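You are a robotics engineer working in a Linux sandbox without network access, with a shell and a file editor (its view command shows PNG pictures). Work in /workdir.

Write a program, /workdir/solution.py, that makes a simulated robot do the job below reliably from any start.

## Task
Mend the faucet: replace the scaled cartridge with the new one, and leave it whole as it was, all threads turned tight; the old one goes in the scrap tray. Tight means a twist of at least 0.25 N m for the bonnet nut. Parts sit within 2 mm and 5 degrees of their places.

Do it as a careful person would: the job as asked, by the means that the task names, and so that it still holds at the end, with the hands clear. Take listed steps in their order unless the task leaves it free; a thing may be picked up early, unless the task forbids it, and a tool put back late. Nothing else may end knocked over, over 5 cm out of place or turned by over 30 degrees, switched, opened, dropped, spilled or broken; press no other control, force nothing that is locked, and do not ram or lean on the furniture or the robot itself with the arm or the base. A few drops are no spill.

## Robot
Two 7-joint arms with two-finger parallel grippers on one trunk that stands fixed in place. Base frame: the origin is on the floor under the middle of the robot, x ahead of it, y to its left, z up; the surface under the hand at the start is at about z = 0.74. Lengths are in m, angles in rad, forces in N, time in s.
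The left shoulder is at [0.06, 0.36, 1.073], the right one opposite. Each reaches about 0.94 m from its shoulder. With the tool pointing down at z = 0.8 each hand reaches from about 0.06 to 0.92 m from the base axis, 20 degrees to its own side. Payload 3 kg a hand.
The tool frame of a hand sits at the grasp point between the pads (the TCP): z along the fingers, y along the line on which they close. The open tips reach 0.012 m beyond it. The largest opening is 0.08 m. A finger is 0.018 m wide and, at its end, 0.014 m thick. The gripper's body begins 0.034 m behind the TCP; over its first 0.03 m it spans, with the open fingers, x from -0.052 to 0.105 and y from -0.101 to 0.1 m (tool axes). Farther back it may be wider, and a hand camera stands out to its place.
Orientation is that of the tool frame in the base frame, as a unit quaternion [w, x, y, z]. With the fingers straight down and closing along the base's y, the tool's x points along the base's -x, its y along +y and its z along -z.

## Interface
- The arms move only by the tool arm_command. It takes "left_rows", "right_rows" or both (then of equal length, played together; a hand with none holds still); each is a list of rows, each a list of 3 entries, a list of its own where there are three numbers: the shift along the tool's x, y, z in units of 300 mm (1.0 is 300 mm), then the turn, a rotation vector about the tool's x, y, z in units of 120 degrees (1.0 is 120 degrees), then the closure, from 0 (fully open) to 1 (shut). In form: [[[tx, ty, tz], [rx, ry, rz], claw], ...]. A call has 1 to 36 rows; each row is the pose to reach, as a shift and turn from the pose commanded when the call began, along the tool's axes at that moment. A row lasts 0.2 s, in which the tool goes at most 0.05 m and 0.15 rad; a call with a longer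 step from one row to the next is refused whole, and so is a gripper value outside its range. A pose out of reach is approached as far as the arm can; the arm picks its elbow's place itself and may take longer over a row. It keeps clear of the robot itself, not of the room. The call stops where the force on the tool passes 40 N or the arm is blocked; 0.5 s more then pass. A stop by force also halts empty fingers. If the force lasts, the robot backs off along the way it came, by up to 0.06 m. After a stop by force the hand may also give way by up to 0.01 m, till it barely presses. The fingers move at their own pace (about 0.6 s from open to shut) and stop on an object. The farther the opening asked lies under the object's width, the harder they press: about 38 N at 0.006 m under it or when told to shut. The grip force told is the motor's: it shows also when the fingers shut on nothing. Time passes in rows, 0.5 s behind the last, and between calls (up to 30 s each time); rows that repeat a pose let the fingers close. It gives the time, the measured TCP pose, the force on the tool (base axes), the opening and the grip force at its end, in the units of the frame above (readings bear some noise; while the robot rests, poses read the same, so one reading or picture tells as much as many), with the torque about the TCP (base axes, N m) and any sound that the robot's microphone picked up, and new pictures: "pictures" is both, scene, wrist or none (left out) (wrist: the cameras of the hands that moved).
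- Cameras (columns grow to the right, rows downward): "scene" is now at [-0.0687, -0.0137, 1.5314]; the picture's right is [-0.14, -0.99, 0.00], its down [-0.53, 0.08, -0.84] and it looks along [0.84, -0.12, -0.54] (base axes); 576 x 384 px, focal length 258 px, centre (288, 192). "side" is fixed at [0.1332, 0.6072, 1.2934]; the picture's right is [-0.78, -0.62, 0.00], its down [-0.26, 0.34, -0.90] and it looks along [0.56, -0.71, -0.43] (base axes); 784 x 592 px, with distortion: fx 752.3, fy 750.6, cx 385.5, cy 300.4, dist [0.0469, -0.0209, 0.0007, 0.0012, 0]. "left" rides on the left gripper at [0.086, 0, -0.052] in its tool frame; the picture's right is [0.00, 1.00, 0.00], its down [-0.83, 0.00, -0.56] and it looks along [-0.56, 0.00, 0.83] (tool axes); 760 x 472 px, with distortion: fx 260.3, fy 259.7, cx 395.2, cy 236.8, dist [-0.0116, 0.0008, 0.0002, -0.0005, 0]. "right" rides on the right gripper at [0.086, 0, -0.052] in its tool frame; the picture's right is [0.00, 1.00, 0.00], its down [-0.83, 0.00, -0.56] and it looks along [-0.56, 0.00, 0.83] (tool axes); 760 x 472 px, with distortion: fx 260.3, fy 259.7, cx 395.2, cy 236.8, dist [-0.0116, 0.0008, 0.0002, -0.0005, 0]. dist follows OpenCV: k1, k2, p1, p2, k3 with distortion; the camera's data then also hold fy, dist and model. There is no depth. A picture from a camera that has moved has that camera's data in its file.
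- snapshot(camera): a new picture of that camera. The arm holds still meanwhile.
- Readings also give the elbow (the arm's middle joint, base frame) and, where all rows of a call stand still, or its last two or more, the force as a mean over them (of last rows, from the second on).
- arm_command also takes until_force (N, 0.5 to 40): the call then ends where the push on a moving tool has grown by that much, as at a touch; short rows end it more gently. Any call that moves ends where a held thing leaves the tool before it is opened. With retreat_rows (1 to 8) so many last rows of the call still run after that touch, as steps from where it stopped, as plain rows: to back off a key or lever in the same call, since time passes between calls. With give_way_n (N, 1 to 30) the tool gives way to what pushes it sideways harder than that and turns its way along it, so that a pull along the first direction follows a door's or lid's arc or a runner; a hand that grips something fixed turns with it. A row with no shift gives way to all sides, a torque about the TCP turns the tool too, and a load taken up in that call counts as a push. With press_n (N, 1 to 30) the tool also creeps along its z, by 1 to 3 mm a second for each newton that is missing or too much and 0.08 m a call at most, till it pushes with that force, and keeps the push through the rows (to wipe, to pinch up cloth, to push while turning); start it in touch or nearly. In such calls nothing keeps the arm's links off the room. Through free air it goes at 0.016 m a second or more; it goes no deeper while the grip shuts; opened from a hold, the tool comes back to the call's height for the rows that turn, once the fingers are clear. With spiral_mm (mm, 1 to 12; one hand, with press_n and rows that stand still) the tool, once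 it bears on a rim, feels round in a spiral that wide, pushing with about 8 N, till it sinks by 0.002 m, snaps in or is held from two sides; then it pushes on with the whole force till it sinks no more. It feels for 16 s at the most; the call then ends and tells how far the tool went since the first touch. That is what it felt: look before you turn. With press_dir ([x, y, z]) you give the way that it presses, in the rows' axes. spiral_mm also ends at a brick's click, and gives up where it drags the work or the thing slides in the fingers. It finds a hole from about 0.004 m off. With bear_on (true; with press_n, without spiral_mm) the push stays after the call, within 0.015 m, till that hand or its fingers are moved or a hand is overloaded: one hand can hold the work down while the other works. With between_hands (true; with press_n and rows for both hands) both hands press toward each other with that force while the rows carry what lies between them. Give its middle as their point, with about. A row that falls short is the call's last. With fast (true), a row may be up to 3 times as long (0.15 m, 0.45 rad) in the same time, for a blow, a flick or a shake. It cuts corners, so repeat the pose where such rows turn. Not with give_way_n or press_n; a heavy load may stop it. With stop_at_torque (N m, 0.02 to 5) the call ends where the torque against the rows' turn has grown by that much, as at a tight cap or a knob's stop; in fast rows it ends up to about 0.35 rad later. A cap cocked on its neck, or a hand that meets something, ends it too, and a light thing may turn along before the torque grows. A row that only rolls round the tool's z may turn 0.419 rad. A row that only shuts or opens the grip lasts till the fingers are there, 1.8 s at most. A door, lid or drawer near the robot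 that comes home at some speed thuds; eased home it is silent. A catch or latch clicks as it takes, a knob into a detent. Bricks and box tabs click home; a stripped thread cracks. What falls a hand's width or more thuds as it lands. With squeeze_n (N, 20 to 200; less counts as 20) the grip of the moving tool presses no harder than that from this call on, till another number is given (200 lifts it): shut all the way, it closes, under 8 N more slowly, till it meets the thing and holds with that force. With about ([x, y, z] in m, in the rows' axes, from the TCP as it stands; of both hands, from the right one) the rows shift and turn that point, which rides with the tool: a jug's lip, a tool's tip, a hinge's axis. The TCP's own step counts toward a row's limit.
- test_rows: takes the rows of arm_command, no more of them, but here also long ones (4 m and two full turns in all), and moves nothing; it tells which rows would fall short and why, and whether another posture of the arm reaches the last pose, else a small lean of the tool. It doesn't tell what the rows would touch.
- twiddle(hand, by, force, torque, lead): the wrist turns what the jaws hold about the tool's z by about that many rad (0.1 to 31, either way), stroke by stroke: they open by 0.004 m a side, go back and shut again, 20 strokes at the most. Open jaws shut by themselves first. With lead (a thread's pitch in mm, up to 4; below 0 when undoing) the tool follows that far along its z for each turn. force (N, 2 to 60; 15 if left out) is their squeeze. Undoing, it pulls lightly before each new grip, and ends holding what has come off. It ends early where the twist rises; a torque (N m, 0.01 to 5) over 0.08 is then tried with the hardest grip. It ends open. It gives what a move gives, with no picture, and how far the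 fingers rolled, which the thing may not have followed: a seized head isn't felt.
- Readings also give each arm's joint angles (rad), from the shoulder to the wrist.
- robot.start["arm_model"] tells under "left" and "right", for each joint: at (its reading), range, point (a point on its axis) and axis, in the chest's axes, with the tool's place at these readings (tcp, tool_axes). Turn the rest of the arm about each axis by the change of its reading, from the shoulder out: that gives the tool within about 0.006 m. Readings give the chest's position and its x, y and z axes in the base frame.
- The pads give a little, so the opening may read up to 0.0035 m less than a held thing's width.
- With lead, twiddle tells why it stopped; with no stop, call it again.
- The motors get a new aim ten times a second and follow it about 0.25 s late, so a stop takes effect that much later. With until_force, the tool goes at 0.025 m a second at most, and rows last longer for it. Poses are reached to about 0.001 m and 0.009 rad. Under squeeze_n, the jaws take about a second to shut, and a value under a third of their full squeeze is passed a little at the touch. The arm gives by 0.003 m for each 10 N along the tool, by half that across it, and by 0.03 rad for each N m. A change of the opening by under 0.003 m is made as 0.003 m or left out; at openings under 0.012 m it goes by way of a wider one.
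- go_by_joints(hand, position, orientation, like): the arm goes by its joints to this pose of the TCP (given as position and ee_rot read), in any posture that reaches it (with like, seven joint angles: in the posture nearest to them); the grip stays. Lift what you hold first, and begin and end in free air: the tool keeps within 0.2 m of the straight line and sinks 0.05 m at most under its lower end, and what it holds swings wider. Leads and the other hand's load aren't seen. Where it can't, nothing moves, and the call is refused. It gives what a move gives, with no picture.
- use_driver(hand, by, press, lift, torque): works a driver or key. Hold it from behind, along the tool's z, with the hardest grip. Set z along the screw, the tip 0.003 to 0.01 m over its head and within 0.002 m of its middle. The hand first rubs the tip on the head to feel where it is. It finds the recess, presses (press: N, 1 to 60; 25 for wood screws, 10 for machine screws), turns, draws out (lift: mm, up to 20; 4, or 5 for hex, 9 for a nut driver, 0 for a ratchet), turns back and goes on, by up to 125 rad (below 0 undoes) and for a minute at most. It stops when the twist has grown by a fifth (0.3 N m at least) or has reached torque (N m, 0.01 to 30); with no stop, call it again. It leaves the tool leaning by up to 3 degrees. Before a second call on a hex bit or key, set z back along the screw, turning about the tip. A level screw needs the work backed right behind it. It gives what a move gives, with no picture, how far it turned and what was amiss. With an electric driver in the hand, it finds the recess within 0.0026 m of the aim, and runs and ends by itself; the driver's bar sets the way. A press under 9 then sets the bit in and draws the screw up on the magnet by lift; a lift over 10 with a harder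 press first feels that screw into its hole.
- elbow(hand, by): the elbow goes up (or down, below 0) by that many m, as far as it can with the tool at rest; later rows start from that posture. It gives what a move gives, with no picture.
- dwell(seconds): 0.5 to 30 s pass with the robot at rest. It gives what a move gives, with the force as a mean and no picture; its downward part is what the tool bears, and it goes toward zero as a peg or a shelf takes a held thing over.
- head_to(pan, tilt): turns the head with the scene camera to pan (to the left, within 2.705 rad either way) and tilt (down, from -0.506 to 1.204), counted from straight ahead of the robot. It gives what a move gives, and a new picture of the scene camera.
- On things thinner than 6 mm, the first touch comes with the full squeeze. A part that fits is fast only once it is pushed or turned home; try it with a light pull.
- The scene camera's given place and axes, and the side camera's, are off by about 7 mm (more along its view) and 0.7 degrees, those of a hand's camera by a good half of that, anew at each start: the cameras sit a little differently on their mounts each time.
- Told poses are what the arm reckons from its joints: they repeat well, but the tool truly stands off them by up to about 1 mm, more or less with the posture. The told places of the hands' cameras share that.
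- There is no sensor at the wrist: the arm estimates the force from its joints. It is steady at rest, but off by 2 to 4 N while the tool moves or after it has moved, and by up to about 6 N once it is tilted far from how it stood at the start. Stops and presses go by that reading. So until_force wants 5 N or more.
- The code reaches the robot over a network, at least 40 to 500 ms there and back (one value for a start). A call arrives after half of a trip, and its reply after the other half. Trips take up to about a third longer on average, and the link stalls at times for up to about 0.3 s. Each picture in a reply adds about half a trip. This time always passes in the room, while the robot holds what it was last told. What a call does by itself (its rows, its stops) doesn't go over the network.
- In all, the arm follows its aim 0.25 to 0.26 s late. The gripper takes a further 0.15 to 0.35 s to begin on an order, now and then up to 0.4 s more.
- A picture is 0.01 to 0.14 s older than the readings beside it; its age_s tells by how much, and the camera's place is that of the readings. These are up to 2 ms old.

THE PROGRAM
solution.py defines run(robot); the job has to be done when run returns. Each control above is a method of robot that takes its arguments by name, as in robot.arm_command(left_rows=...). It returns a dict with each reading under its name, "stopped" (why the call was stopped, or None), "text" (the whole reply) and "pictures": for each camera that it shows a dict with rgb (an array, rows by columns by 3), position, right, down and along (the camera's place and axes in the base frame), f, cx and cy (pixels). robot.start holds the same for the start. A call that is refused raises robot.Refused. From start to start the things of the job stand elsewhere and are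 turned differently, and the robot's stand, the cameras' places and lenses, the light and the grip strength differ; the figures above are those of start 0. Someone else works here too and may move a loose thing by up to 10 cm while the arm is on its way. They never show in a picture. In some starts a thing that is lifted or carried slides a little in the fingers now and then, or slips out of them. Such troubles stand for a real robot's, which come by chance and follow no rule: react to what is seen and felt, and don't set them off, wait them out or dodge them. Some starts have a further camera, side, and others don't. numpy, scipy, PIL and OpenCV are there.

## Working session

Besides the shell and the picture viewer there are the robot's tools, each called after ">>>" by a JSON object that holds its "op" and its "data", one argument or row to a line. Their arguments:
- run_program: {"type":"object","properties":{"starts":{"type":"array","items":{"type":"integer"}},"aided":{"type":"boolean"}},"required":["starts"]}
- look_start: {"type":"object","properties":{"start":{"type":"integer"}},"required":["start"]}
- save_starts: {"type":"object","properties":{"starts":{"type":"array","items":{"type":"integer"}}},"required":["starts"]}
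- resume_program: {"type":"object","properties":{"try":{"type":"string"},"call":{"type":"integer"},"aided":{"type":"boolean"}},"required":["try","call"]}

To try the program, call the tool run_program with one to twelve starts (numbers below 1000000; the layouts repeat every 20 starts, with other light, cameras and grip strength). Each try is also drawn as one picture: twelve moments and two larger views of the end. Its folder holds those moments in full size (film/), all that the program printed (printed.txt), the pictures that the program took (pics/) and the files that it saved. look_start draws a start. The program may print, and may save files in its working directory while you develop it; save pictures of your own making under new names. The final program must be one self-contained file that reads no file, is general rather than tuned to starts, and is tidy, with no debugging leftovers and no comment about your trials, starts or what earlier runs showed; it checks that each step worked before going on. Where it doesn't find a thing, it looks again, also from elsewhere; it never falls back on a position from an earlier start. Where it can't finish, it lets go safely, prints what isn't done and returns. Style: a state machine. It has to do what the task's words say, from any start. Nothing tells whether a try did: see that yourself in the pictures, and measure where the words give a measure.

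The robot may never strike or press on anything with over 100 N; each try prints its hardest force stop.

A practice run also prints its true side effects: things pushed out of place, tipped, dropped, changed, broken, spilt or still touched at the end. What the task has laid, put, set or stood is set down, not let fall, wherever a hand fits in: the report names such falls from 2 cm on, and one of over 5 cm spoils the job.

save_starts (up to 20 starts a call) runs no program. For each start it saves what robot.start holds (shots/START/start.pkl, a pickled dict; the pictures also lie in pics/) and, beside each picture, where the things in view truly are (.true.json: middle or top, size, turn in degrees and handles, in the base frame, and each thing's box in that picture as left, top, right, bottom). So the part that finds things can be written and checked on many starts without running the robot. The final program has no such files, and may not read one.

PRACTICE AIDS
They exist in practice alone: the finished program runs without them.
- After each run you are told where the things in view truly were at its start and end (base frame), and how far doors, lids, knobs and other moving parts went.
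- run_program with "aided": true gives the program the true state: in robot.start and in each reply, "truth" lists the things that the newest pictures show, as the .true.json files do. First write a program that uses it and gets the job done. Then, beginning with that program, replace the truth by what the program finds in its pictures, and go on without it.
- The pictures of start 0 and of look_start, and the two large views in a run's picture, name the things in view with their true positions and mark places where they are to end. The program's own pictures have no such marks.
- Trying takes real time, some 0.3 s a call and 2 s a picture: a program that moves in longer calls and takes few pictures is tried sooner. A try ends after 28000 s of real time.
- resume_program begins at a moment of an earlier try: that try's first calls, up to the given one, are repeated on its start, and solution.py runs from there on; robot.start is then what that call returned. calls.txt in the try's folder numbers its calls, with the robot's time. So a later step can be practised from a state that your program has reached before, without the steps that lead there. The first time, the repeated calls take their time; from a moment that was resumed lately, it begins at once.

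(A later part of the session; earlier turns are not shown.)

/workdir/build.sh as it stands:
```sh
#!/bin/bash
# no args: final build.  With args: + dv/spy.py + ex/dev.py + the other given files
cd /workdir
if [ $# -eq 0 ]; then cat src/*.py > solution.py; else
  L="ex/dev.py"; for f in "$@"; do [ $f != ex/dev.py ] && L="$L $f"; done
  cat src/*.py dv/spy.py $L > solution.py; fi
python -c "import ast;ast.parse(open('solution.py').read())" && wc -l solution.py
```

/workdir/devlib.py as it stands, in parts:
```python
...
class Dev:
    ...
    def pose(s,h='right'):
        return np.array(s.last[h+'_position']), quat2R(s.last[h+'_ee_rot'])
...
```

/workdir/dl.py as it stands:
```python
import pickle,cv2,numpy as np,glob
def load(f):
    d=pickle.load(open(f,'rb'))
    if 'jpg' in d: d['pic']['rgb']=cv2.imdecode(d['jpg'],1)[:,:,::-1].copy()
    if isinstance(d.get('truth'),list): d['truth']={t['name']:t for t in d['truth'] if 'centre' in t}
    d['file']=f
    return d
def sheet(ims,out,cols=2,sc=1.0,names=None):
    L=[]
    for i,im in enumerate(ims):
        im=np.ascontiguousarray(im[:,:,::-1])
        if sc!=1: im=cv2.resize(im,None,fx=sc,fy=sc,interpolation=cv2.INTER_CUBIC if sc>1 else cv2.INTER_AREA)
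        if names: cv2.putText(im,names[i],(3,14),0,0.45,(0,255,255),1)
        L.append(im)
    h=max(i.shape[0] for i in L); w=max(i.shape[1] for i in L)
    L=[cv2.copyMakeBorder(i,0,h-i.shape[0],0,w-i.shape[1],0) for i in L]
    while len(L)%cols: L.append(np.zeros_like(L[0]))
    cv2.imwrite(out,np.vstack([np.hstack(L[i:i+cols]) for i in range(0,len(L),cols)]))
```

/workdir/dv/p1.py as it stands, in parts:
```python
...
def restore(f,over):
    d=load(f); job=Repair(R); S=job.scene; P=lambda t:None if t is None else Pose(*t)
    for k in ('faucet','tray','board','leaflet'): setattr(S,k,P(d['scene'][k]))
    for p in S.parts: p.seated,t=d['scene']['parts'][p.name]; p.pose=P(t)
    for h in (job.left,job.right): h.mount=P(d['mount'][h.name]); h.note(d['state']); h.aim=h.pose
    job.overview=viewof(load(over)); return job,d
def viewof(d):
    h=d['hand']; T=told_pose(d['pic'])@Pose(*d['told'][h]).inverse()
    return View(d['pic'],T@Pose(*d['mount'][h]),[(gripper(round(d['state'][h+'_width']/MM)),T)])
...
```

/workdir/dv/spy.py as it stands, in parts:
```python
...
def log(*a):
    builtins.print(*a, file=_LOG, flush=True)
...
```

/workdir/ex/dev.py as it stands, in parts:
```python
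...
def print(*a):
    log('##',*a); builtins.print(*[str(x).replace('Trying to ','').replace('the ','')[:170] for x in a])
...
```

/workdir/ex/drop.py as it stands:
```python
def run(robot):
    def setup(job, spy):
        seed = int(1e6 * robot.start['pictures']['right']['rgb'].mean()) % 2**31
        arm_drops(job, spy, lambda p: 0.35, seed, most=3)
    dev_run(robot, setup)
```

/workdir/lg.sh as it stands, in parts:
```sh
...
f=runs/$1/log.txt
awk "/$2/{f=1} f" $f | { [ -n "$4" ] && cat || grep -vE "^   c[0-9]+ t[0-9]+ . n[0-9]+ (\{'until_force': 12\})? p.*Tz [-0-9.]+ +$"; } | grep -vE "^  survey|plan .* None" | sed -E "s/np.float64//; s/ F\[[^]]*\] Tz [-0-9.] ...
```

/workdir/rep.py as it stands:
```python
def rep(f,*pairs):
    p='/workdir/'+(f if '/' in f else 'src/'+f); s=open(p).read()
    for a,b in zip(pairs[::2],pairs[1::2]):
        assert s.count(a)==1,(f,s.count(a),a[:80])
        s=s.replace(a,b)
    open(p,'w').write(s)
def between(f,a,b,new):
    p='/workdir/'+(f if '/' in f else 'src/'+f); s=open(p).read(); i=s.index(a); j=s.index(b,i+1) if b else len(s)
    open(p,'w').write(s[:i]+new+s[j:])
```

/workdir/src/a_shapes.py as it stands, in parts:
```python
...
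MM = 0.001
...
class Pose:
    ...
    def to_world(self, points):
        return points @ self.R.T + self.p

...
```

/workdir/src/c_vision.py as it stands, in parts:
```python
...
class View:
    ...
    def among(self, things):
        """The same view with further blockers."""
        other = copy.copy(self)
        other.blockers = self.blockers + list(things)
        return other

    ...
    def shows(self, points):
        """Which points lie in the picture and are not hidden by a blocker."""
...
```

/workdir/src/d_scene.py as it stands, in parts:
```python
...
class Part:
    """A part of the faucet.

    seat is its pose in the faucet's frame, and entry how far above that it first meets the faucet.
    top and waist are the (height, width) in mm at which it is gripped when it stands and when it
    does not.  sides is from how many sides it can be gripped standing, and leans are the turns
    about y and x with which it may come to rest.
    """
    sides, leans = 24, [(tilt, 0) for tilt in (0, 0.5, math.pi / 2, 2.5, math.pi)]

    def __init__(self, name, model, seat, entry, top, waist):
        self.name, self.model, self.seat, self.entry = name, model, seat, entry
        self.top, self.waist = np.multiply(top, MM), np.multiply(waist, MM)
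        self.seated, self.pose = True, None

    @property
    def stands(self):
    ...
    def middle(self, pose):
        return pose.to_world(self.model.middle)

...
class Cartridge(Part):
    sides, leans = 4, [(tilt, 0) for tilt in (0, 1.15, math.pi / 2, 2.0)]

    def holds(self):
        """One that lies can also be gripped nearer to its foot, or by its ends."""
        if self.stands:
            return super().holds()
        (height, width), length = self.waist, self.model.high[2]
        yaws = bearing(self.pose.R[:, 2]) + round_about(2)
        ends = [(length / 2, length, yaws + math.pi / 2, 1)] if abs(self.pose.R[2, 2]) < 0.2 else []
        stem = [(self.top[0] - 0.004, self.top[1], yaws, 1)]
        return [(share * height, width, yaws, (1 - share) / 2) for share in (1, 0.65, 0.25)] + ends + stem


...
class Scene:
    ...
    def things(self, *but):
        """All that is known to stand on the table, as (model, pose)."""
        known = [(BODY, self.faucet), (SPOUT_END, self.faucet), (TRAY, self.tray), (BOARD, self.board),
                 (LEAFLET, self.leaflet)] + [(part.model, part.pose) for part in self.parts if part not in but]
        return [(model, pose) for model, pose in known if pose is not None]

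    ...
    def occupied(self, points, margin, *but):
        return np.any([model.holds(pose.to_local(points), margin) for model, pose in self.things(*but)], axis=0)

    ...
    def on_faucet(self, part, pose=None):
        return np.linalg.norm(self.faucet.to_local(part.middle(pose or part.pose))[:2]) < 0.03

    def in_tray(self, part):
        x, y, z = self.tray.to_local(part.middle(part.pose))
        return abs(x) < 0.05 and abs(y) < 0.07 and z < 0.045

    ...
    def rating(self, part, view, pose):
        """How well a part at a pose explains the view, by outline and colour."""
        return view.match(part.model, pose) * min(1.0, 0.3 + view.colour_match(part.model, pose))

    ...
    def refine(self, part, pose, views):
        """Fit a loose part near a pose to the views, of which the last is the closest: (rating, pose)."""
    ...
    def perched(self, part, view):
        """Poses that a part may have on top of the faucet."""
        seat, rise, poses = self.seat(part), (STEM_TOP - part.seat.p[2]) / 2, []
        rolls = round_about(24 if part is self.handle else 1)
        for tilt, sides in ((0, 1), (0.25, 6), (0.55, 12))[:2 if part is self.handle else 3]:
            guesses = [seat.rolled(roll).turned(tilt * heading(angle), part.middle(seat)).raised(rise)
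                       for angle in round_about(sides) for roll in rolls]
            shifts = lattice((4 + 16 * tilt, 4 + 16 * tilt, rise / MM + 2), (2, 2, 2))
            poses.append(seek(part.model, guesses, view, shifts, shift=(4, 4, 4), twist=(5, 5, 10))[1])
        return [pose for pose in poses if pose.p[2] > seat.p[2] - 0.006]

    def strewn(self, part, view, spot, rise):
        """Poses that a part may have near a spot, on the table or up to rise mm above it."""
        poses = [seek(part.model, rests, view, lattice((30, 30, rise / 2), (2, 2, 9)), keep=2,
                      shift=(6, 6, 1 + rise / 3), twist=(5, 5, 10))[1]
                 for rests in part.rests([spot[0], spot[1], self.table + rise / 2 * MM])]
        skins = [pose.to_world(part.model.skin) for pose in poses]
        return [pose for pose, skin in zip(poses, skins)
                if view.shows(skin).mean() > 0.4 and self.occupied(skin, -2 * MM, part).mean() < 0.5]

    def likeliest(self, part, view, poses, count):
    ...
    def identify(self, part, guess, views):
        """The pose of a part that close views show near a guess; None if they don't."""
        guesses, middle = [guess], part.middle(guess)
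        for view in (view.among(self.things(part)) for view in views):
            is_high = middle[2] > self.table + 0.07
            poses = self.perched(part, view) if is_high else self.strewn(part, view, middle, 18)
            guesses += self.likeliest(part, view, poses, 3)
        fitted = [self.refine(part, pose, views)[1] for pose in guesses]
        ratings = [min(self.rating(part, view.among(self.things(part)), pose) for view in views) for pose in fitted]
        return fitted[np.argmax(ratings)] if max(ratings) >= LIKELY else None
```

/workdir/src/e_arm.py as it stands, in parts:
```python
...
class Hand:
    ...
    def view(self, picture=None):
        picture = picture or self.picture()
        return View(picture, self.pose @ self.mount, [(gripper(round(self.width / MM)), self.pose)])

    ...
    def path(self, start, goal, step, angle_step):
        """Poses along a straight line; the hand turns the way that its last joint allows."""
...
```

```bash
cd /workdir && grep -E "pic|candidates|examine" runs/040_start89/log.txt | sed -n 14,60p | cut -c1-60 | tr '\n' ' '; cat dv/show.py; python dv/show.py 040_start89 /tmp/a.png -c 22 23 25 26 
```

```text
   c31 pic 12 right     c34 pic 13 right     c39 pic 14 right     c42 pic 15 right     c46 pic 16 right     c51 pic 17 right     c60 pic 18 right    candidates trim dome ['[766.0 -151.4 768.5] yaw 83 tilt 82    c62 pic 19 right     c64 pic 20 right    examine trim dome None None 3.7s    c68 pic 21 right     c70 pic 22 right    examine trim dome None None 3.8s    c74 pic 23 left    candidates trim dome ['[603.6 -24.9 781.7] yaw -180 tilt 1    c78 pic 24 right     c83 pic 25 right    examine trim dome None None 4.0s    c86 pic 26 right    candidates trim dome ['[611.9 -40.7 785.8] yaw -179 tilt 1    c88 pic 27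 right     c90 pic 28 right    examine trim dome None None 3.8s    c93 pic 29 left     c95 pic 30 left    examine trim dome None None 3.3s    c97 pic 31 left    candidates trim dome ['[607.2 -15.0 785.3] yaw -5 tilt 147    c100 pic 32 right     c102 pic 33 right    examine trim dome None None 3.7s    c104 pic 34 right    candidates trim dome ['[604.6 -34.7 756.0] yaw 102 tilt 33    c106 pic 35 right     c108 pic 36 right    examine trim dome None None 4.3s    c110 pic 37 right     c112 pic 38 right    examine trim dome None None 4.0s    c115 pic 39 left    candidates trim dome ['[639.7 -28.6 770.0] yaw -144 tilt 8    c118 pic 40 right     c120 pic 41 right    examine trim dome None None 4.1s    c122 pic 42 right     c124 pic 43 right  # show.py run out n n n ... : sheet of the saved pictures (cropped round the fingers with -c)
import sys; sys.path.insert(0,'/workdir')
from dl import *
a=[x for x in sys.argv[1:] if x!='-c']; ims=[];names=[]
for n in a[2:]:
    d=load(glob.glob(f'runs/{a[0]}/{int(n):03d}_*.pkl')[0]); im=d['pic']['rgb']
    ims.append(im[130:430,220:570] if '-c' in sys.argv else im); names.append(n)
sheet(ims,a[1],3 if '-c' in sys.argv else 2,1.2 if '-c' in sys.argv else 0.8,names)
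```

```bash
cd /workdir && python dv/show.py 040_start89 /tmp/a.png 24 25 27 28
```

```text
(no output)
```

View /tmp/a.png

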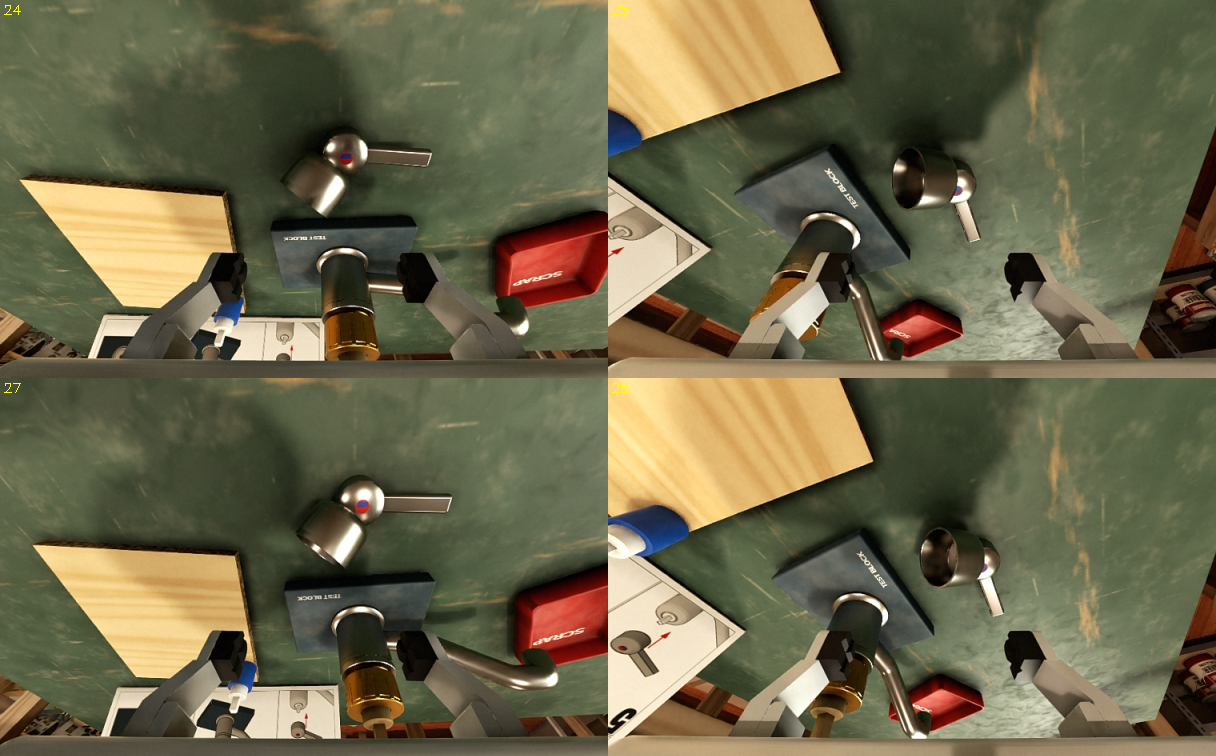

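```bash
cd /workdir && cat > dv/q2.py <<'EOF'
import sys; sys.path.insert(0,'/workdir')
from dv.p1 import *
run,pn=sys.argv[1:3]
for ns in sys.argv[3:]:
    ns=[int(n) for n in ns.split(',')]
    fs=[glob.glob(f'runs/{run}/{n:03d}_*')[0] for n in ns]
    job,d=restore(fs[-1],glob.glob(f'runs/{run}/005_*')[0]); S=job.scene; part=getattr(S,pn); guess=part.pose; part.pose=None
    views=[viewof(load(f)) for f in fs]; t=time.time()
    p=S.identify(part,guess,views)
    T=[v for k,v in d['truth'].items() if part.name.split()[-1] in k and (pn not in('old','new') or part.name==k)]
    if p is None: print(ns,None)
    else: print(ns,'tilt %.0f'%math.degrees(p.tilt),'true',T and T[0]['tilt'],T and np.round((part.middle(p)-T[0]['centre'])*1000,1),[round(S.rating(part,v.among(S.things(part)),p),2) for v in views],f'{time.time()-t:.1f}s')
EOF
export OMP_NUM_THREADS=1; python dv/q2.py 040_start89 dome 24,25 27,28 32,33 35,36 40,41
sed -i 's/for tilt in (0, 0.5, math.pi \/ 2, 2.5, math.pi)\]/for tilt in np.linspace(0, math.pi, 7)]/' src/d_scene.py;  python dv/q2.py 040_start89 dome 24,25 27,28 32,33 35,36 40,41
```

```text
[24, 25] None
[27, 28] None
[32, 33] None
[35, 36] None
[40, 41] None
[24, 25] tilt 119 true 119 [ 0.4  0.3 -2. ] [0.56, 0.63] 8.0s
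[27, 28] tilt 119 true 119 [ 0.1  0.5 -2.1] [0.56, 0.66] 7.9s
[32, 33] tilt 118 true 119 [ 0.3  0.4 -2. ] [0.58, 0.65] 7.5s
[35, 36] tilt 118 true 119 [ 0.1  0.4 -1.7] [0.62, 0.67] 7.3s
[40, 41] tilt 119 true 119 [ 0.1  0.2 -1.8] [0.57, 0.68] 6.8s
```

```bash
cd /workdir && sed -n '600,900p' runs/040_start89/log.txt | grep -vE "^   c[0-9]+ pic" | sed -E "s/np.float64//; s/ Tz [-0-9.]+//" | grep -v "survey\|refine\|^   c.*n[0-9]*  p" | cut -c1-170 | grep -vE "press_n" | awk '/examine/{f=1} f' | head -90; tail -22 runs/040_start89/log.txt | cut -c1-220
```

```text
  examine trim dome None None 4.9s
  examine trim dome None None 5.3s
  faucet True m 0.70 [731.3 1.7 739.7] yaw 90 tilt 0 ERR [-0.7 1.2 -0.3] yaw 0.1 tilt 0.0 true 0
  candidates trim dome ['[936.2 -25.6 769.9] yaw -93 tilt 90', '[599.8 -22.5 756.6] yaw -47 tilt 30', '[740.6 5.0 830.1] yaw 86 tilt 29', '[838.5 265.7 770.7] yaw 125 til
  examine trim dome [928.6 -54.3 747.2] yaw -2 tilt 27 ERR mid [334.6 -28.9 -6.3] tilt 27 true 119 2.3s
== UNSCREW_NUT t 903.2
  plan right bonnet nut ('[731.3 1.7 860.2] yaw 30 tilt 0', (0.072)) 0.2s
   c289 t911 r n2 {'until_force': 12} p[0.7317, 0.0013, 0.91] j567 [-0.239, 1.117, 0.075] w 0.0798 F[0.0, 0.1, 0.7]  
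  faucet True m 0.73 [732.2 1.1 739.1] yaw 90 tilt 0 ERR [0.2 0.6 -0.9] yaw 0.2 tilt 0.0 true 0
  plan right bonnet nut ('[732.2 1.1 859.6] yaw 30 tilt 0', (0.072)) 0.1s
   c292 t915 r n4 {'until_force': 12} p[0.7318, 0.0015, 0.8949] j567 [-0.248, 1.098, 0.08] w 0.0718 F[0.4, 1.1, 1.0]  
   c293 t918 r n8 {'until_force': 12} p[0.7323, 0.0009, 0.8594] j567 [-0.257, 1.047, 0.075] w 0.0718 F[0.0, 1.5, 1.3]  
  faucet True m 0.71 [732.1 1.2 739.2] yaw 90 tilt 0 ERR [0.1 0.7 -0.8] yaw 0.4 tilt 0.0 true 0
   c305 t937 r n1 {'until_force': 12} p[0.7314, 0.0021, 0.8611] j567 [0.059, 1.045, 1.689] w 0.0654 F[-0.5, 0.6, 0.2]  
   c316 t959 r n1 {'until_force': 12} p[0.732, 0.0024, 0.8617] j567 [0.12, 1.03, 1.663] w 0.0659 F[-0.7, 1.8, 0.9]  
   c327 t980 r n1 {'until_force': 12} p[0.7316, 0.0028, 0.8636] j567 [0.155, 1.035, 1.658] w 0.0666 F[0.7, 1.8, 0.1]  
   c338 t1002 r n1 {'until_force': 12} p[0.7321, 0.0023, 0.8644] j567 [0.173, 1.045, 1.642] w 0.0662 F[0.5, 0.3, 0.1]  
   c349 t1023 r n1 {'until_force': 12} p[0.732, 0.0021, 0.8659] j567 [0.182, 1.045, 1.634] w 0.0662 F[-0.3, 1.1, 1.4]  
   c354 t1037 r n7 {'until_force': 12} p[0.7323, 0.0024, 0.9295] j567 [-0.316, 1.182, -1.484] w 0.0477 F[0.7, 1.2, -1.4]  
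  held bonnet nut m 0.76 [-0.0 0.0 24.5] lean -1.9 shift [-0.6 0.0 -0.2] rot 2 ERR [1.3 0.1 0.7] yaw -70.4 tilt 2.1 true 2
## EMULATED DROP bonnet nut [0.607, -0.0186, 0.9139]
## Trying to unscrew the bonnet nut: the right hand lost its hold
== RECOVER t 1042.6
   c362 t1056 r n0 {'seconds': 6} p[0.6073, -0.0187, 0.9646] j567 [-0.222, 0.96, -1.408] w 0.08 F[-0.8, 1.5, -1.0]  
== UNSCREW_NUT t 1055.5
  faucet True m 0.63 [731.3 1.6 739.2] yaw 90 tilt 0 ERR [-0.7 1.1 -0.8] yaw 0.2 tilt 0.0 true 0
  candidates bonnet nut ['[616.2 41.1 777.1] yaw 47 tilt 143', '[558.6 -13.8 755.2] yaw -149 tilt 29', '[558.4 -13.7 755.5] yaw -149 tilt 29', '[727.1 3.4 832.7] yaw 91 t
  examine bonnet nut [619.0 42.6 773.5] yaw 58 tilt 147 ERR mid [-0.1 -0.3 -1.5] tilt 147 true 147 3.6s
== SCRAP_OLD t 1071.8
  shows_tray True
  plan left scaled cartridge ('[731.3 1.6 885.7] yaw 0 tilt 0', (0.033)) 0.1s
  faucet True m 0.68 [732.8 1.1 738.3] yaw 90 tilt 0 ERR [0.8 0.6 -1.7] yaw 0.4 tilt 0.0 true 0
  plan left scaled cartridge ('[732.8 1.1 884.8] yaw 0 tilt 0', (0.033)) 0.1s
   c376 t1094 l n4 {'until_force': 12} p[0.7326, 0.001, 0.92] j567 [-0.229, 1.136, 0.595] w 0.033 F[1.2, -3.3, 1.9]  
   c377 t1096 l n8 {'until_force': 12} p[0.7329, 0.0015, 0.884] j567 [-0.236, 1.077, 0.599] w 0.033 F[0.5, -2.2, 3.8]  
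  faucet True m 0.66 [732.5 0.9 738.6] yaw 90 tilt 0 ERR [0.5 0.4 -1.4] yaw 0.4 tilt 0.0 true 0
   c379 t1098 l n1 {'until_force': 12} p[0.7329, 0.0015, 0.8855] j567 [-0.236, 1.079, 0.599] w 0.033 F[0.5, -2.4, 3.6]  
   c382 t1106 l n14 {'until_force': 12} p[0.7326, 0.0012, 0.9659] j567 [-0.209, 1.218, 0.593] w 0.0083 F[-0.5, -2.0, 1.3]  
  held scaled cartridge m 0.75 [-0.5 0.0 61.2] lean 0.2 shift [-0.6 0.0 -0.5] rot 0 ERR [0.7 0.1 -0.8] yaw -0.3 tilt 0.3 true 0
   c388 t1116 l n2 {'until_force': 12} p[0.7658, 0.2913, 0.8444] j567 [-0.173, 0.871, 0.188] w 0.0083 F[1.9, 1.0, 1.1]  
  held scaled cartridge m 0.76 [-0.4 0.0 61.0] lean 0.4 shift [0.2 -0.0 -0.3] rot 0 ERR [0.5 0.5 -0.6] yaw -0.2 tilt 0.1 true 1
  shows_tray False
  held scaled cartridge m 0.73 [-0.6 0.0 61.2] lean 0.3 shift [-0.2 -0.0 0.3] rot 0 ERR [0.7 0.5 -0.6] yaw -0.1 tilt 0.0 true 0
  shows_tray True
   c394 t1125 l n2 {'until_force': 12} p[0.7658, 0.2912, 0.8441] j567 [-0.183, 0.866, 0.197] w 0.0083 F[0.0, -1.1, 0.9]  
  held scaled cartridge m 0.77 [-0.4 0.0 60.9] lean 0.4 shift [0.2 0.0 -0.3] rot 0 ERR [0.7 0.5 -0.8] yaw -0.1 tilt 0.1 true 0
   c396 t1127 l n5 {'until_force': 12} p[0.7657, 0.2913, 0.8231] j567 [-0.187, 0.836, 0.199] w 0.0083 F[0.1, -1.1, 0.9]  
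   c397 t1130 l n13 {'until_force': 6} p[0.7661, 0.2913, 0.8041] j567 [-0.19, 0.81, 0.201] w 0.0083 F[-0.1, -0.9, 1.4]  stopped in row 11 (left hand): the force on the to
  held scaled cartridge m 0.72 [-0.3 0.0 61.2] lean 0.0 shift [0.1 0.0 0.3] rot 0 ERR [0.9 0.1 -0.9] yaw -0.1 tilt 0.3 true 0
== SEAT_NEW t 1136.6
  plan right new cartridge None 0.1s
  plan right new cartridge ('[835.6 -173.8 814.1] yaw -3 tilt 9', (0.033)) 0.2s
   c407 t1149 r n3 {'until_force': 12} p[0.8349, -0.1741, 0.8628] j567 [-0.353, 0.923, 0.445] w 0.08 F[-1.5, 0.7, 0.0]  
  plan right new cartridge ('[835.5 -173.2 813.9] yaw -4 tilt 9', (0.033)) 0.2s
   c410 t1152 r n3 {'until_force': 12} p[0.8355, -0.1729, 0.8497] j567 [-0.353, 0.897, 0.468] w 0.033 F[-0.6, 0.6, -0.9]  
   c411 t1155 r n8 {'until_force': 12} p[0.8354, -0.1735, 0.8136] j567 [-0.356, 0.853, 0.469] w 0.033 F[-0.4, 1.7, -0.2]  
   c414 t1159 r n6 {'until_force': 12} p[0.8357, -0.1735, 0.8384] j567 [-0.353, 0.885, 0.469] w 0.0083 F[0.2, 2.7, -1.0]  
  held new cartridge m 0.80 [9.4 0.0 60.9] lean -8.8 shift [-0.1 -0.0 -0.4] rot 0 ERR [0.1 0.6 -0.3] yaw 0.3 tilt 0.2 true 0
   c419 t1166 r n6 {'until_force': 12} p[0.4825, -0.0396, 0.8259] j567 [-0.552, 0.349, 1.089] w 0.0083 F[0.2, 0.6, 0.1]  
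  held new cartridge m 0.81 [9.6 -0.0 60.5] lean -8.6 shift [0.1 -0.0 -0.4] rot 0 ERR [0.4 0.9 -0.3] yaw 0.3 tilt 0.3 true 0
   c421 t1168 r n2 {'until_force': 12} p[0.4834, -0.0392, 0.8211] j567 [-0.571, 0.353, 1.115] w 0.0083 F[-0.9, 1.4, 0.8]  
   c422 t1171 r n13 {'until_force': 6} p[0.4833, -0.0389, 0.8014] j567 [-0.651, 0.328, 1.18] w 0.0083 F[-0.8, 0.7, 1.7]  stopped in row 10 (right hand): the force on the 
  held new cartridge m 0.80 [9.7 -0.0 60.7] lean -8.9 shift [0.2 0.0 0.1] rot 0 ERR [0.2 0.1 0.1] yaw -0.2 tilt 0.3 true 0
  plan right new cartridge ('[483.1 -39.2 801.1] yaw -1 tilt 0', (0.033)) 0.1s
  plan right new cartridge ('[482.9 -38.8 800.9] yaw -1 tilt 0', (0.033)) 0.1s
   c432 t1183 r n4 {'until_force': 12} p[0.4838, -0.0395, 0.836] j567 [-0.326, 0.532, 0.892] w 0.0333 F[-0.3, 1.1, 1.5]  
   c433 t1186 r n8 {'until_force': 12} p[0.4828, -0.0385, 0.8011] j567 [-0.394, 0.463, 0.949] w 0.0333 F[0.5, 1.4, 1.1]  
   c436 t1190 r n6 {'until_force': 12} p[0.4826, -0.0391, 0.826] j567 [-0.347, 0.508, 0.916] w 0.0083 F[-0.1, 1.3, 0.3]  
  held new cartridge m 0.82 [0.0 -0.0 61.1] lean -0.0 shift [0.3 -0.0 -0.2] rot 0 ERR [0.2 0.2 0.2] yaw -0.3 tilt 0.1 true 0
  held new cartridge m 0.79 [-0.0 -0.0 61.1] lean 0.1 shift [-0.0 -0.0 0.0] rot 0 ERR [1.3 0.8 -0.2] yaw -0.1 tilt 0.1 true 0
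  faucet True m 0.74 [732.9 1.9 738.5] yaw 90 tilt 0 ERR [0.9 1.4 -1.5] yaw -0.2 tilt 0.0 true 0
   c443 t1201 r n3 {'until_force': 6} p[0.733, 0.002, 0.9141] j567 [-0.714, 1.25, -2.36] w 0.0083 F[-0.4, 1.5, 1.8]  
  held new cartridge m 0.78 [0.1 -0.0 61.0] lean 0.0 shift [0.1 0.0 -0.1] rot 0 ERR [1.0 1.2 -0.3] yaw -0.1 tilt 0.1 true 0
  faucet True m 0.75 [732.9 1.8 738.6] yaw 90 tilt 0 ERR [0.9 1.3 -1.4] yaw -0.3 tilt 0.0 true 0
  gap 29.1
   c446 t1205 r n14 {'until_force': 6} p[0.7328, 0.0013, 0.9067] j567 [-0.716, 1.239, -2.358] w 0.0083 F[-0.6, 1.8, 2.3]  stopped in row 5 (right hand): the force on the 
  held new cartridge m 0.76 [0.2 -0.0 61.0] lean -0.1 shift [0.1 0.0 -0.0] rot 0 ERR [0.8 1.1 -0.2] yaw -0.1 tilt 0.1 true 0
  faucet True m 0.75 [732.9 1.8 738.6] yaw 90 tilt 0 ERR [0.9 1.3 -1.4] yaw -0.3 tilt 0.0 true 0
  gap 22.2
  held new cartridge m 0.63 [0.0 -0.0 60.7] lean 0.1 shift [-0.2 0.0 -0.3] rot 0 ERR [0.9 1.0 -0.0] yaw -0.5 tilt 0.1 true 0
  faucet True m 0.77 [732.8 1.5 738.9] yaw 90 tilt 0 ERR [0.8 1.0 -1.1] yaw -0.4 tilt 0.0 true 0
  gap 1.1
  faucet True m 0.75 [732.9 1.8 738.3] yaw 90 tilt 0 ERR [0.9 1.3 -1.7] yaw -0.2 tilt 0.0 true 0
== SCREW_NUT t 1216.3
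  plan right bonnet nut None 0.0s
  plan right bonnet nut None 0.0s
  plan left bonnet nut None 0.1s
  plan right bonnet nut None 0.0s
  plan left bonnet nut None 0.1s
  plan right bonnet nut None 0.0s
  File "solution.py", line 1486, in fetch
    if not (any(self.shift(part, stage) for stage in stages) or self.shove(part)):
                                                                ~~~~~~~~~~^^^^^^
  File "solution.py", line 1879, in g
    t0=_time.process_time(); r=f(*a,**k)
                               ~^^^^^^^^
  File "solution.py", line 1508, in shove
    self.travel(hand, start.raised(0.06), opening=0)
    ~~~~~~~~~~~^^^^^^^^^^^^^^^^^^^^^^^^^^^^^^^^^^^^^
  File "solution.py", line 1254, in travel
    hand.grip(opening)
    ~~~~~~~~~^^^^^^^^^
  File "solution.py", line 1196, in grip
    self.play([self.aim] * 2)
    ~~~~~~~~~^^^^^^^^^^^^^^^^
  File "solution.py", line 1131, in play
    reply = self.robot.arm_command(**self.rows(poses[:count]), **options)
  File "solution.py", line 1827, in f
    if s.calls > 1100 or _time.process_time() > 400: raise RuntimeError('DEV GUARD')
                                                     ^^^^^^^^^^^^^^^^^^^^^^^^^^^^^^^
RuntimeError: DEV GUARD
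```

```bash
cd /workdir && grep -vE "^   c.* t[0-9]" runs/040_start81/log.txt | awk '/EMULATED DROP bonnet/{f=1} f' | sed -E "s/np.float64//" | grep -v "survey\|refine\|None 0" | cut -c1-160 | head -24; grep -n "^##" runs/040_start81/log.txt | head; grep -B12 "examine bonnet" runs/040_start81/log.txt | grep pic
```

```text
## EMULATED DROP bonnet nut [0.4944, -0.0392, 0.9226]
## Trying to unscrew the bonnet nut: the right hand lost its hold
== RECOVER t 256.1
== UNSCREW_NUT t 269.1
   c142 pic 29 right 
  faucet True m 0.61 [685.5 -100.5 740.1] yaw 91 tilt 0 ERR [3.5 -2.0 0.1] yaw 0.7 tilt 0.0 true 0
  candidates bonnet nut ['[677.7 86.9 741.5] yaw -0 tilt 2', '[681.8 -97.8 838.0] yaw 96 tilt 33'] 6.3s
   c145 pic 30 right 
   c149 pic 31 right 
  examine bonnet nut [675.8 89.4 740.2] yaw -0 tilt 0 ERR [1.8 -0.6 0.2] yaw 33.0 tilt 0.0 true 0 4.3s
== SCRAP_OLD t 290.2
   c153 pic 32 left 
  shows_tray True
  plan left scaled cartridge ('[685.5 -100.5 886.6] yaw 1 tilt 0', (0.033)) 0.1s
   c155 pic 33 left 
  faucet True m 0.69 [682.3 -98.8 739.5] yaw 90 tilt 0 ERR [0.3 -0.3 -0.5] yaw 0.3 tilt 0.0 true 0
  plan left scaled cartridge ('[682.3 -98.8 886.0] yaw 0 tilt 0', (0.033)) 0.1s
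   c159 pic 34 left 
  faucet True m 0.67 [682.4 -99.0 739.4] yaw 90 tilt 0 ERR [0.4 -0.5 -0.6] yaw 0.3 tilt 0.0 true 0
   c164 pic 35 left 
  held scaled cartridge m 0.72 [-0.5 -0.0 61.6] lean 0.5 shift [-0.6 0.0 -0.4] rot 0 ERR [0.4 0.0 0.0] yaw 0.3 tilt 0.6 true 0
   c170 pic 36 left 
  held scaled cartridge m 0.72 [-0.4 -0.0 61.3] lean 0.7 shift [0.1 0.0 -0.2] rot 0 ERR [-0.2 0.2 0.6] yaw -0.1 tilt 0.2 true 0
  shows_tray True
177:## EMULATED DROP bonnet nut [0.4944, -0.0392, 0.9226]
180:## Trying to unscrew the bonnet nut: the right hand lost its hold
269:## EMULATED DROP new cartridge [0.5884, -0.2261, 0.9196]
272:## Trying to put the new cartridge in: the right hand lost its hold
316:## EMULATED DROP new cartridge [0.5656, -0.0702, 0.8593]
319:## Trying to put the new cartridge in: the right hand lost its hold
383:## unwind [-1.728, -0.852, 2.45, 1.744, 0.721, 0.833, -0.15]
464:## shove bonnet nut False 4s
465:## Trying to screw the bonnet nut tight: there is no way to take the bonnet nut
476:## shove bonnet nut False 4s
   c145 pic 30 right 
   c149 pic 31 right 
```

```bash
cd /workdir && python dv/show.py 040_start81 /tmp/a.png 28 29 30 31
```

```text
(no output)
```

View /tmp/a.png

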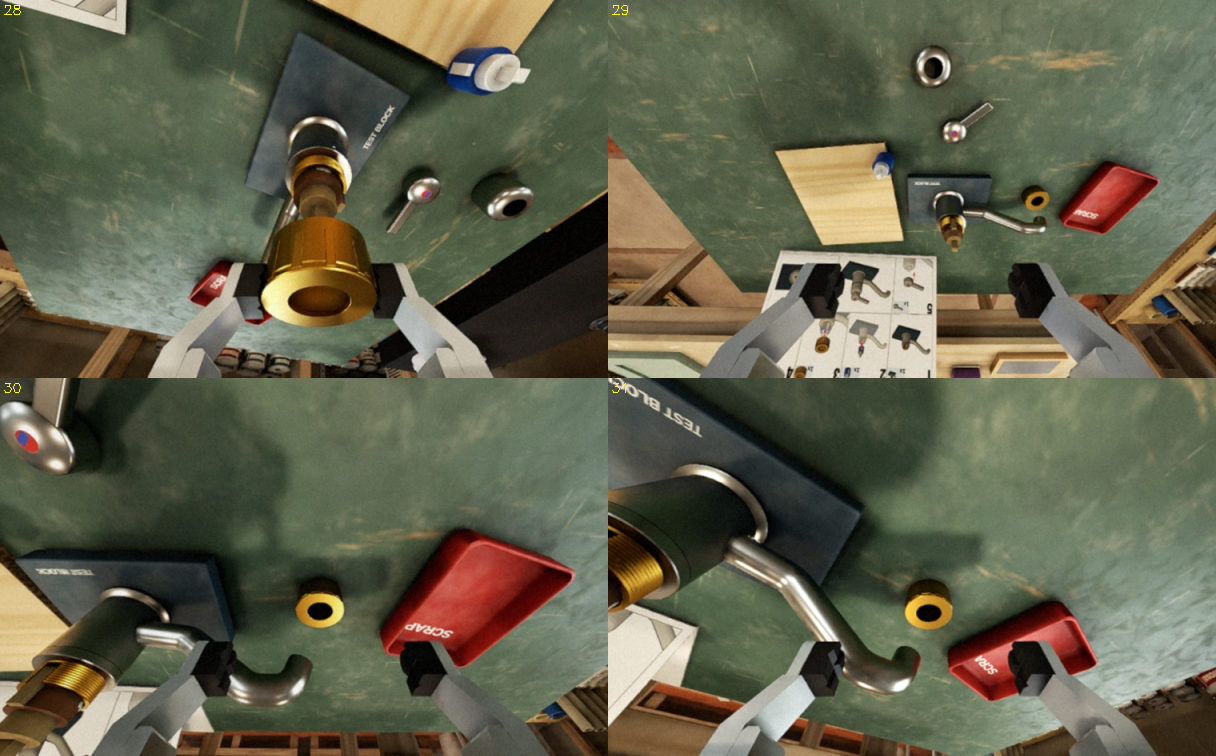

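```bash
cd /workdir && cat > dv/land.py <<'EOF'
import re,glob,sys,numpy as np,cv2
pts=[]
for f in sorted(glob.glob('runs/0[3-9]*_start*/log.txt')):
    fa=None; lost=False
    for l in open(f):
        m=re.search(r'faucet True.*?\[([-0-9. ]+)\]',l)
        if m: fa=np.array(m[1].split(),float)
        if l.startswith('## Trying') and ('lost its hold' in l or 'slipped' in l): lost=True
        m=re.search(r'examine ([a-z ]+) \[([-0-9. ]+)\] yaw \S+ tilt (\d+)',l)
        if m and lost:
            lost=False; p=np.array(m[2].split(),float)-fa; pts.append((m[1],p,int(m[3]),f))
im=np.full((700,900,3),255,np.uint8); T=lambda x,y:(int(450-y),int(250-x))
cv2.rectangle(im,T(-59,-84),T(59,84),(0,0,0)); cv2.rectangle(im,T(-12,0),T(12,186),(0,0,0))
col={'handle':(255,0,0),'trim dome':(120,120,120),'bonnet nut':(0,170,220),'scaled cartridge':(0,0,200),'new cartridge':(0,160,0)}
for n,p,t,f in pts: cv2.circle(im,T(p[0],p[1]),6,col[n],-1 if t<20 else 2)
cv2.imwrite('/tmp/a.png',im); print(len(pts))
for n,p,t,f in pts:
    if -45<p[0]<70 and 30<p[1]<230: print(n,p,t,f)
EOF
python dv/land.py
```

```text
31
bonnet nut [-9.700e+00  1.899e+02  1.000e-01] 0 runs/040_start81/log.txt
scaled cartridge [-43.3  61.2  23.2] 0 runs/040_start87/log.txt
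scaled cartridge [-43.6  68.8  22.9] 0 runs/040_start88/log.txt
```

View /tmp/a.png

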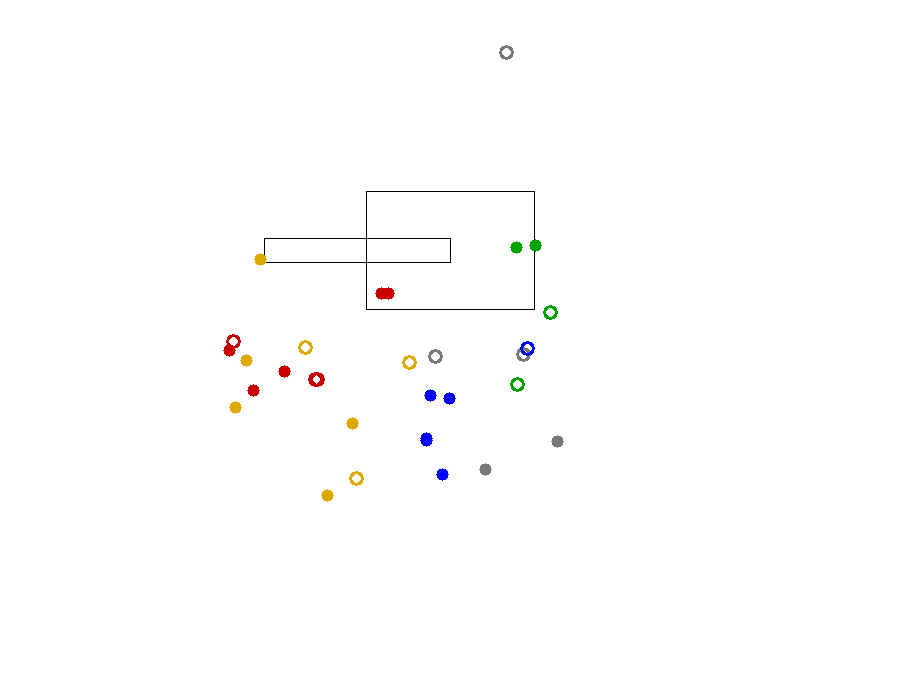

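```bash
cd /workdir && python - <<'EOF'
from rep import *
rep('src/d_scene.py','''        skins = [pose.to_world(part.model.skin) for pose in poses]
        return [pose for pose, skin in zip(poses, skins)
                if view.shows(skin).mean() > 0.4 and self.occupied(skin, -2 * MM, part).mean() < 0.5]
''','''        return [pose for pose in poses
                if view.shows(pose.to_world(part.model.skin)).mean() > 0.4 and self.is_possible(part, pose)]
''','''    def in_tray(self, part):''','''    def is_possible(self, part, pose):
        """Whether a part at a pose would be on the faucet, or else mostly outside the table and all things."""
        skin = pose.to_world(part.model.skin)
        buried = self.occupied(skin, -2 * MM, part) | (skin[:, 2] < self.table - 0.006)
        return self.on_faucet(part, pose) or buried.mean() < 0.35

    def in_tray(self, part):''',
'''        fitted = [self.refine(part, pose, views)[1] for pose in guesses]
        ratings = [min(self.rating(part, view.among(self.things(part)), pose) for view in views) for pose in fitted]
''','''        fitted = [self.refine(part, pose, views)[1] for pose in guesses]
        ratings = [min(self.rating(part, view.among(self.things(part)), pose) for view in views)
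                   * self.is_possible(part, pose) for pose in fitted]
''',
'for tilt in (0, 1.15, math.pi / 2, 2.0)]','for tilt in (0, 0.6, 1.15, math.pi / 2, 2.0)]')
EOF
sed -i 's/_time.process_time() > 400/_time.process_time() > 900/' dv/spy.py
./build.sh ex/drop.py && python -c "import solution" && echo ok
```

```text
1931 solution.py
ok
```

>>> {"op": "run_program", "data": {
  "starts": [85],
  "aided": true
}}

```text
start 85: the program ran to its end; ended at 609 s after 280 calls; force stops 0; side effects: none; picture: runs/041_start85/film.png
truly, at the start (base frame, m): new cartridge middle [0.686, -0.206, 0.785], turned -81.0 degrees; trim dome middle [0.732, -0.049, 0.852], turned -90.0 degrees; faucet handle middle [0.732, -0.023, 0.891], turned -90.0 degrees; scrap tray top [0.793, 0.293, 0.744], turned -118.0 degrees; scrap tray middle [0.793, 0.293, 0.755], turned -118.0 degrees; old faucet middle [0.732, 0.0, 0.797], turned -90.0 degrees
truly, at the end (base frame, m): 
pull handle off: right hand lost its hold
screw bonnet nut tight: right hand lost its hold
screw bonnet nut tight: right hand lost its hold
screw bonnet nut tight: row 1 steps farther than a row can; nothing moved
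screw bonnet nut tight: right arm fell short
screw bonnet nut tight: right arm fell short
screw bonnet nut tight: right arm fell short
screw bonnet nut tight: right arm fell short
screw bonnet nut tight: right arm fell short
Not done: screw bonnet nut tight; press trim dome on; press handle on; check work.
[t 609 calls 276 pics 58 cpu 114]
```

```bash
cd /workdir && grep -n "^##" runs/041_start85/log.txt | cut -c1-150; awk '/SCREW_NUT/{c++} c>=3' runs/041_start85/log.txt | grep -v "survey\|refine\|None 0" | sed -E "s/np.float64//" | cut -c1-190 | head -70
```

```text
49:## EMULATED DROP handle [0.581, -0.0506, 0.808]
52:## Trying to pull the handle off: the right hand lost its hold
308:## EMULATED DROP bonnet nut [0.706, -0.0256, 0.929]
311:## Trying to screw the bonnet nut tight: the right hand lost its hold
356:## EMULATED DROP bonnet nut [0.5429, 0.1045, 0.8197]
359:## Trying to screw the bonnet nut tight: the right hand lost its hold
395:## Trying to screw the bonnet nut tight: row 1 steps farther than a row can; nothing moved
405:## Trying to screw the bonnet nut tight: the right arm fell short
415:## Trying to screw the bonnet nut tight: the right arm fell short
425:## Trying to screw the bonnet nut tight: the right arm fell short
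435:## Trying to screw the bonnet nut tight: the right arm fell short
445:## Trying to screw the bonnet nut tight: the right arm fell short
450:## Not done: screw the bonnet nut tight; press the trim dome on; press the handle on; check the work.
== SCREW_NUT t 421.1
   c223 t424 r n8  p[0.5006, -0.15, 1.07] j567 [0.073, 1.044, 0.386] w 0.0797 F[-0.2, 0.8, -0.2] Tz 0.01  
   c224 pic 49 right 
  faucet True m 0.62 [729.6 -50.8 739.4] yaw 91 tilt 0 ERR [-2.4 -1.3 -0.6] yaw 0.7 tilt 0.0 true 0
  candidates bonnet nut ['[590.8 67.0 767.8] yaw -180 tilt 179'] 6.4s
   c225 t435 r n9  p[0.5813, 0.0651, 0.8793] j567 [-0.305, 0.859, 0.794] w 0.0797 F[-1.2, -0.8, -0.6] Tz -0.19  
   c226 t436 r n2 {'until_force': 12} p[0.5801, 0.0651, 0.8692] j567 [-0.311, 0.84, 0.798] w 0.0797 F[-0.2, -0.7, 0.1] Tz -0.14  
   c227 pic 50 right 
   c228 t439 r n10  p[0.5877, 0.0563, 0.8695] j567 [-0.485, 0.871, -0.325] w 0.0797 F[-1.3, 0.4, -1.5] Tz 0.02  
   c229 pic 51 right 
  examine bonnet nut [593.3 70.0 764.9] yaw -180 tilt 179 ERR mid [-0.5 -0.0 -1.3] tilt 179 true 180 7.1s
  plan right bonnet nut None 1.2s
  plan right bonnet nut None 1.0s
  plan right bonnet nut ('[593.5 70.0 760.1] yaw 89 tilt 26', (0.072)) 0.5s
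   c230 t453 r n6  p[0.593, 0.0707, 0.8099] j567 [-0.48, 0.368, -0.752] w 0.0797 F[-0.1, 0.1, -0.3] Tz -0.15  
   c231 pic 52 right 
  plan right bonnet nut ('[594.0 69.3 760.1] yaw 91 tilt 26', (0.072)) 0.6s
   c232 t456 r n2  p[0.5931, 0.0706, 0.8099] j567 [-0.48, 0.368, -0.752] w 0.0717 F[0.1, 0.2, -0.3] Tz -0.16  
   c233 t457 r n3 {'until_force': 12} p[0.5938, 0.0696, 0.7952] j567 [-0.487, 0.382, -0.794] w 0.0717 F[-2.1, 1.3, -0.3] Tz -0.09  
   c234 t459 r n8 {'until_force': 12} p[0.5938, 0.0687, 0.7601] j567 [-0.51, 0.332, -0.801] w 0.0717 F[-2.1, 1.4, -1.0] Tz -0.11  
   c235 pic 53 right 
   c236 t461 r n1 {'until_force': 12} p[0.594, 0.0688, 0.7604] j567 [-0.511, 0.337, -0.794] w 0.0717 F[-2.0, 1.0, -0.1] Tz -0.21  
   c237 t463 r n2  p[0.5939, 0.069, 0.7605] j567 [-0.511, 0.342, -0.801] w 0.0476 F[-2.1, 0.4, 0.3] Tz -0.19  
   c238 t465 r n6 {'until_force': 12} p[0.5944, 0.0685, 0.7855] j567 [-0.525, 0.379, -0.778] w 0.0476 F[-0.8, 0.8, -1.8] Tz -0.21  
   c239 pic 54 right 
  held bonnet nut m 0.68 [-1.9 -0.0 -6.2] lean 153.2 shift [1.0 0.0 -0.7] rot 1 ERR mid [-0.7 -1.1 -0.2] tilt 179 true 180
   c240 t467 r n1  p[0.5938, 0.0678, 0.8199] j567 [-0.501, 0.417, -0.777] w 0.0476 F[-1.6, -1.0, -1.9] Tz -0.15  
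## EMULATED DROP bonnet nut [0.5429, 0.1045, 0.8197]
   c241 t471 r n15  p[0.5429, 0.1045, 0.8197] j567 [-0.728, 1.091, -0.623] w 0.0 F[-0.3, -1.6, 1.2] Tz -0.06  EMULATED: the held thing left the tool
   c242 t473 r n4  p[0.5429, 0.1045, 0.8197] j567 [-0.728, 1.091, -0.623] w 0.0 F[-0.3, -1.6, 1.2] Tz -0.06  
## Trying to screw the bonnet nut tight: the right hand lost its hold
== RECOVER t 473.0
   c243 t474 r n2  p[0.5429, 0.1045, 0.8197] j567 [-0.728, 1.091, -0.623] w 0.0239 F[-0.3, -1.5, 1.1] Tz -0.06  
   c244 t476 r n3  p[0.5402, 0.1105, 0.8436] j567 [-0.705, 1.127, -0.635] w 0.0239 F[0.5, -0.4, -0.9] Tz -0.05  
   c245 t477 r n2  p[0.5401, 0.111, 0.8682] j567 [-0.682, 1.161, -0.651] w 0.0239 F[-0.4, 0.9, -1.2] Tz 0.0  
   c246 t479 r n2  p[0.5401, 0.1109, 0.8682] j567 [-0.682, 1.162, -0.651] w 0.0798 F[-0.5, 1.0, -0.9] Tz 0.0  
   c247 t486 r n0 {'seconds': 6} p[0.5401, 0.1109, 0.8682] j567 [-0.682, 1.162, -0.651] w 0.0798 F[-0.5, 1.0, -0.9] Tz 0.0  
== SCREW_NUT t 485.5
   c248 t486 r n1  p[0.5401, 0.111, 0.8797] j567 [-0.672, 1.176, -0.658] w 0.0798 F[0.1, 0.9, 0.0] Tz -0.04  
   c249 t491 r n17  p[0.5027, -0.151, 1.0689] j567 [0.11, 1.051, 0.351] w 0.0798 F[-1.1, 1.5, -0.5] Tz 0.04  
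   c250 pic 55 right 
  faucet True m 0.62 [729.8 -50.8 739.4] yaw 91 tilt 0 
  candidates bonnet nut ['[565.5 53.3 768.1] yaw 180 tilt 179'] 7.1s
   c251 t502 r n9  p[0.5568, 0.0507, 0.8805] j567 [-0.37, 0.813, 0.84] w 0.0798 F[-0.6, 0.7, -0.4] Tz -0.09  
   c252 t504 r n3 {'until_force': 12} p[0.5553, 0.0528, 0.8689] j567 [-0.403, 0.801, 0.864] w 0.0798 F[-2.0, -0.3, 1.4] Tz -0.06  
   c253 pic 56 right 
   c254 t507 r n10  p[0.5627, 0.0436, 0.8694] j567 [-0.567, 0.843, -0.262] w 0.0798 F[-1.0, 0.3, -1.0] Tz 0.03  
   c255 pic 57 right 
  examine bonnet nut [567.7 56.1 764.4] yaw -180 tilt 179  7.9s
  plan right bonnet nut None 1.3s
  plan right bonnet nut None 1.1s
  plan left bonnet nut None 1.1s
  plan right bonnet nut ('[567.9 56.1 760.3] yaw 91 tilt 43', (0.072)) 2.4s
   c256 t524 r n9  p[0.5675, 0.0569, 0.8105] j567 [-0.812, 1.696, -0.48] w 0.0798 F[0.2, -1.8, 1.6] Tz -0.1  
   c257 pic 58 right 
  plan right bonnet nut ('[568.3 55.9 760.3] yaw -30 tilt 43', (0.072)) 1.6s
   c258 t528 r n16  p[0.5668, 0.056, 0.8098] j567 [-0.62, 2.028, -0.326] w 0.0798 F[-0.2, 0.1, 1.1] Tz -0.01  
## Trying to screw the bonnet nut tight: row 1 steps farther than a row can; nothing moved
== RECOVER t 528.1
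   c259 t535 r n0 {'seconds': 6} p[0.5668, 0.0561, 0.8098] j567 [-0.62, 2.028, -0.326] w 0.0798 F[0.3, -0.7, 1.3] Tz -0.12  
== SCREW_NUT t 535.1
  plan right bonnet nut None 1.2s
  plan right bonnet nut None 1.0s
  plan left bonnet nut None 1.1s
  plan right bonnet nut ('[568.3 55.9 760.3] yaw -30 tilt 43', (0.072)) 2.4s
   c260 t542 r n13  p[0.5659, 0.056, 0.8095] j567 [-0.613, 2.03, -0.309] w 0.0798 F[2.0, -0.7, -0.4] Tz -0.08  
   c261 t543 r n13  p[0.5654, 0.0551, 0.8104] j567 [-0.557, 2.012, -0.295] w 0.0798 F[0.8, 0.0, 0.8] Tz -0.06  
## Trying to screw the bonnet nut tight: the right arm fell short
== RECOVER t 543.3
   c262 t550 r n0 {'seconds': 6} p[0.5654, 0.0551, 0.8102] j567 [-0.559, 2.021, -0.302] w 0.0798 F[1.4, -0.1, 0.5] Tz -0.19  
```

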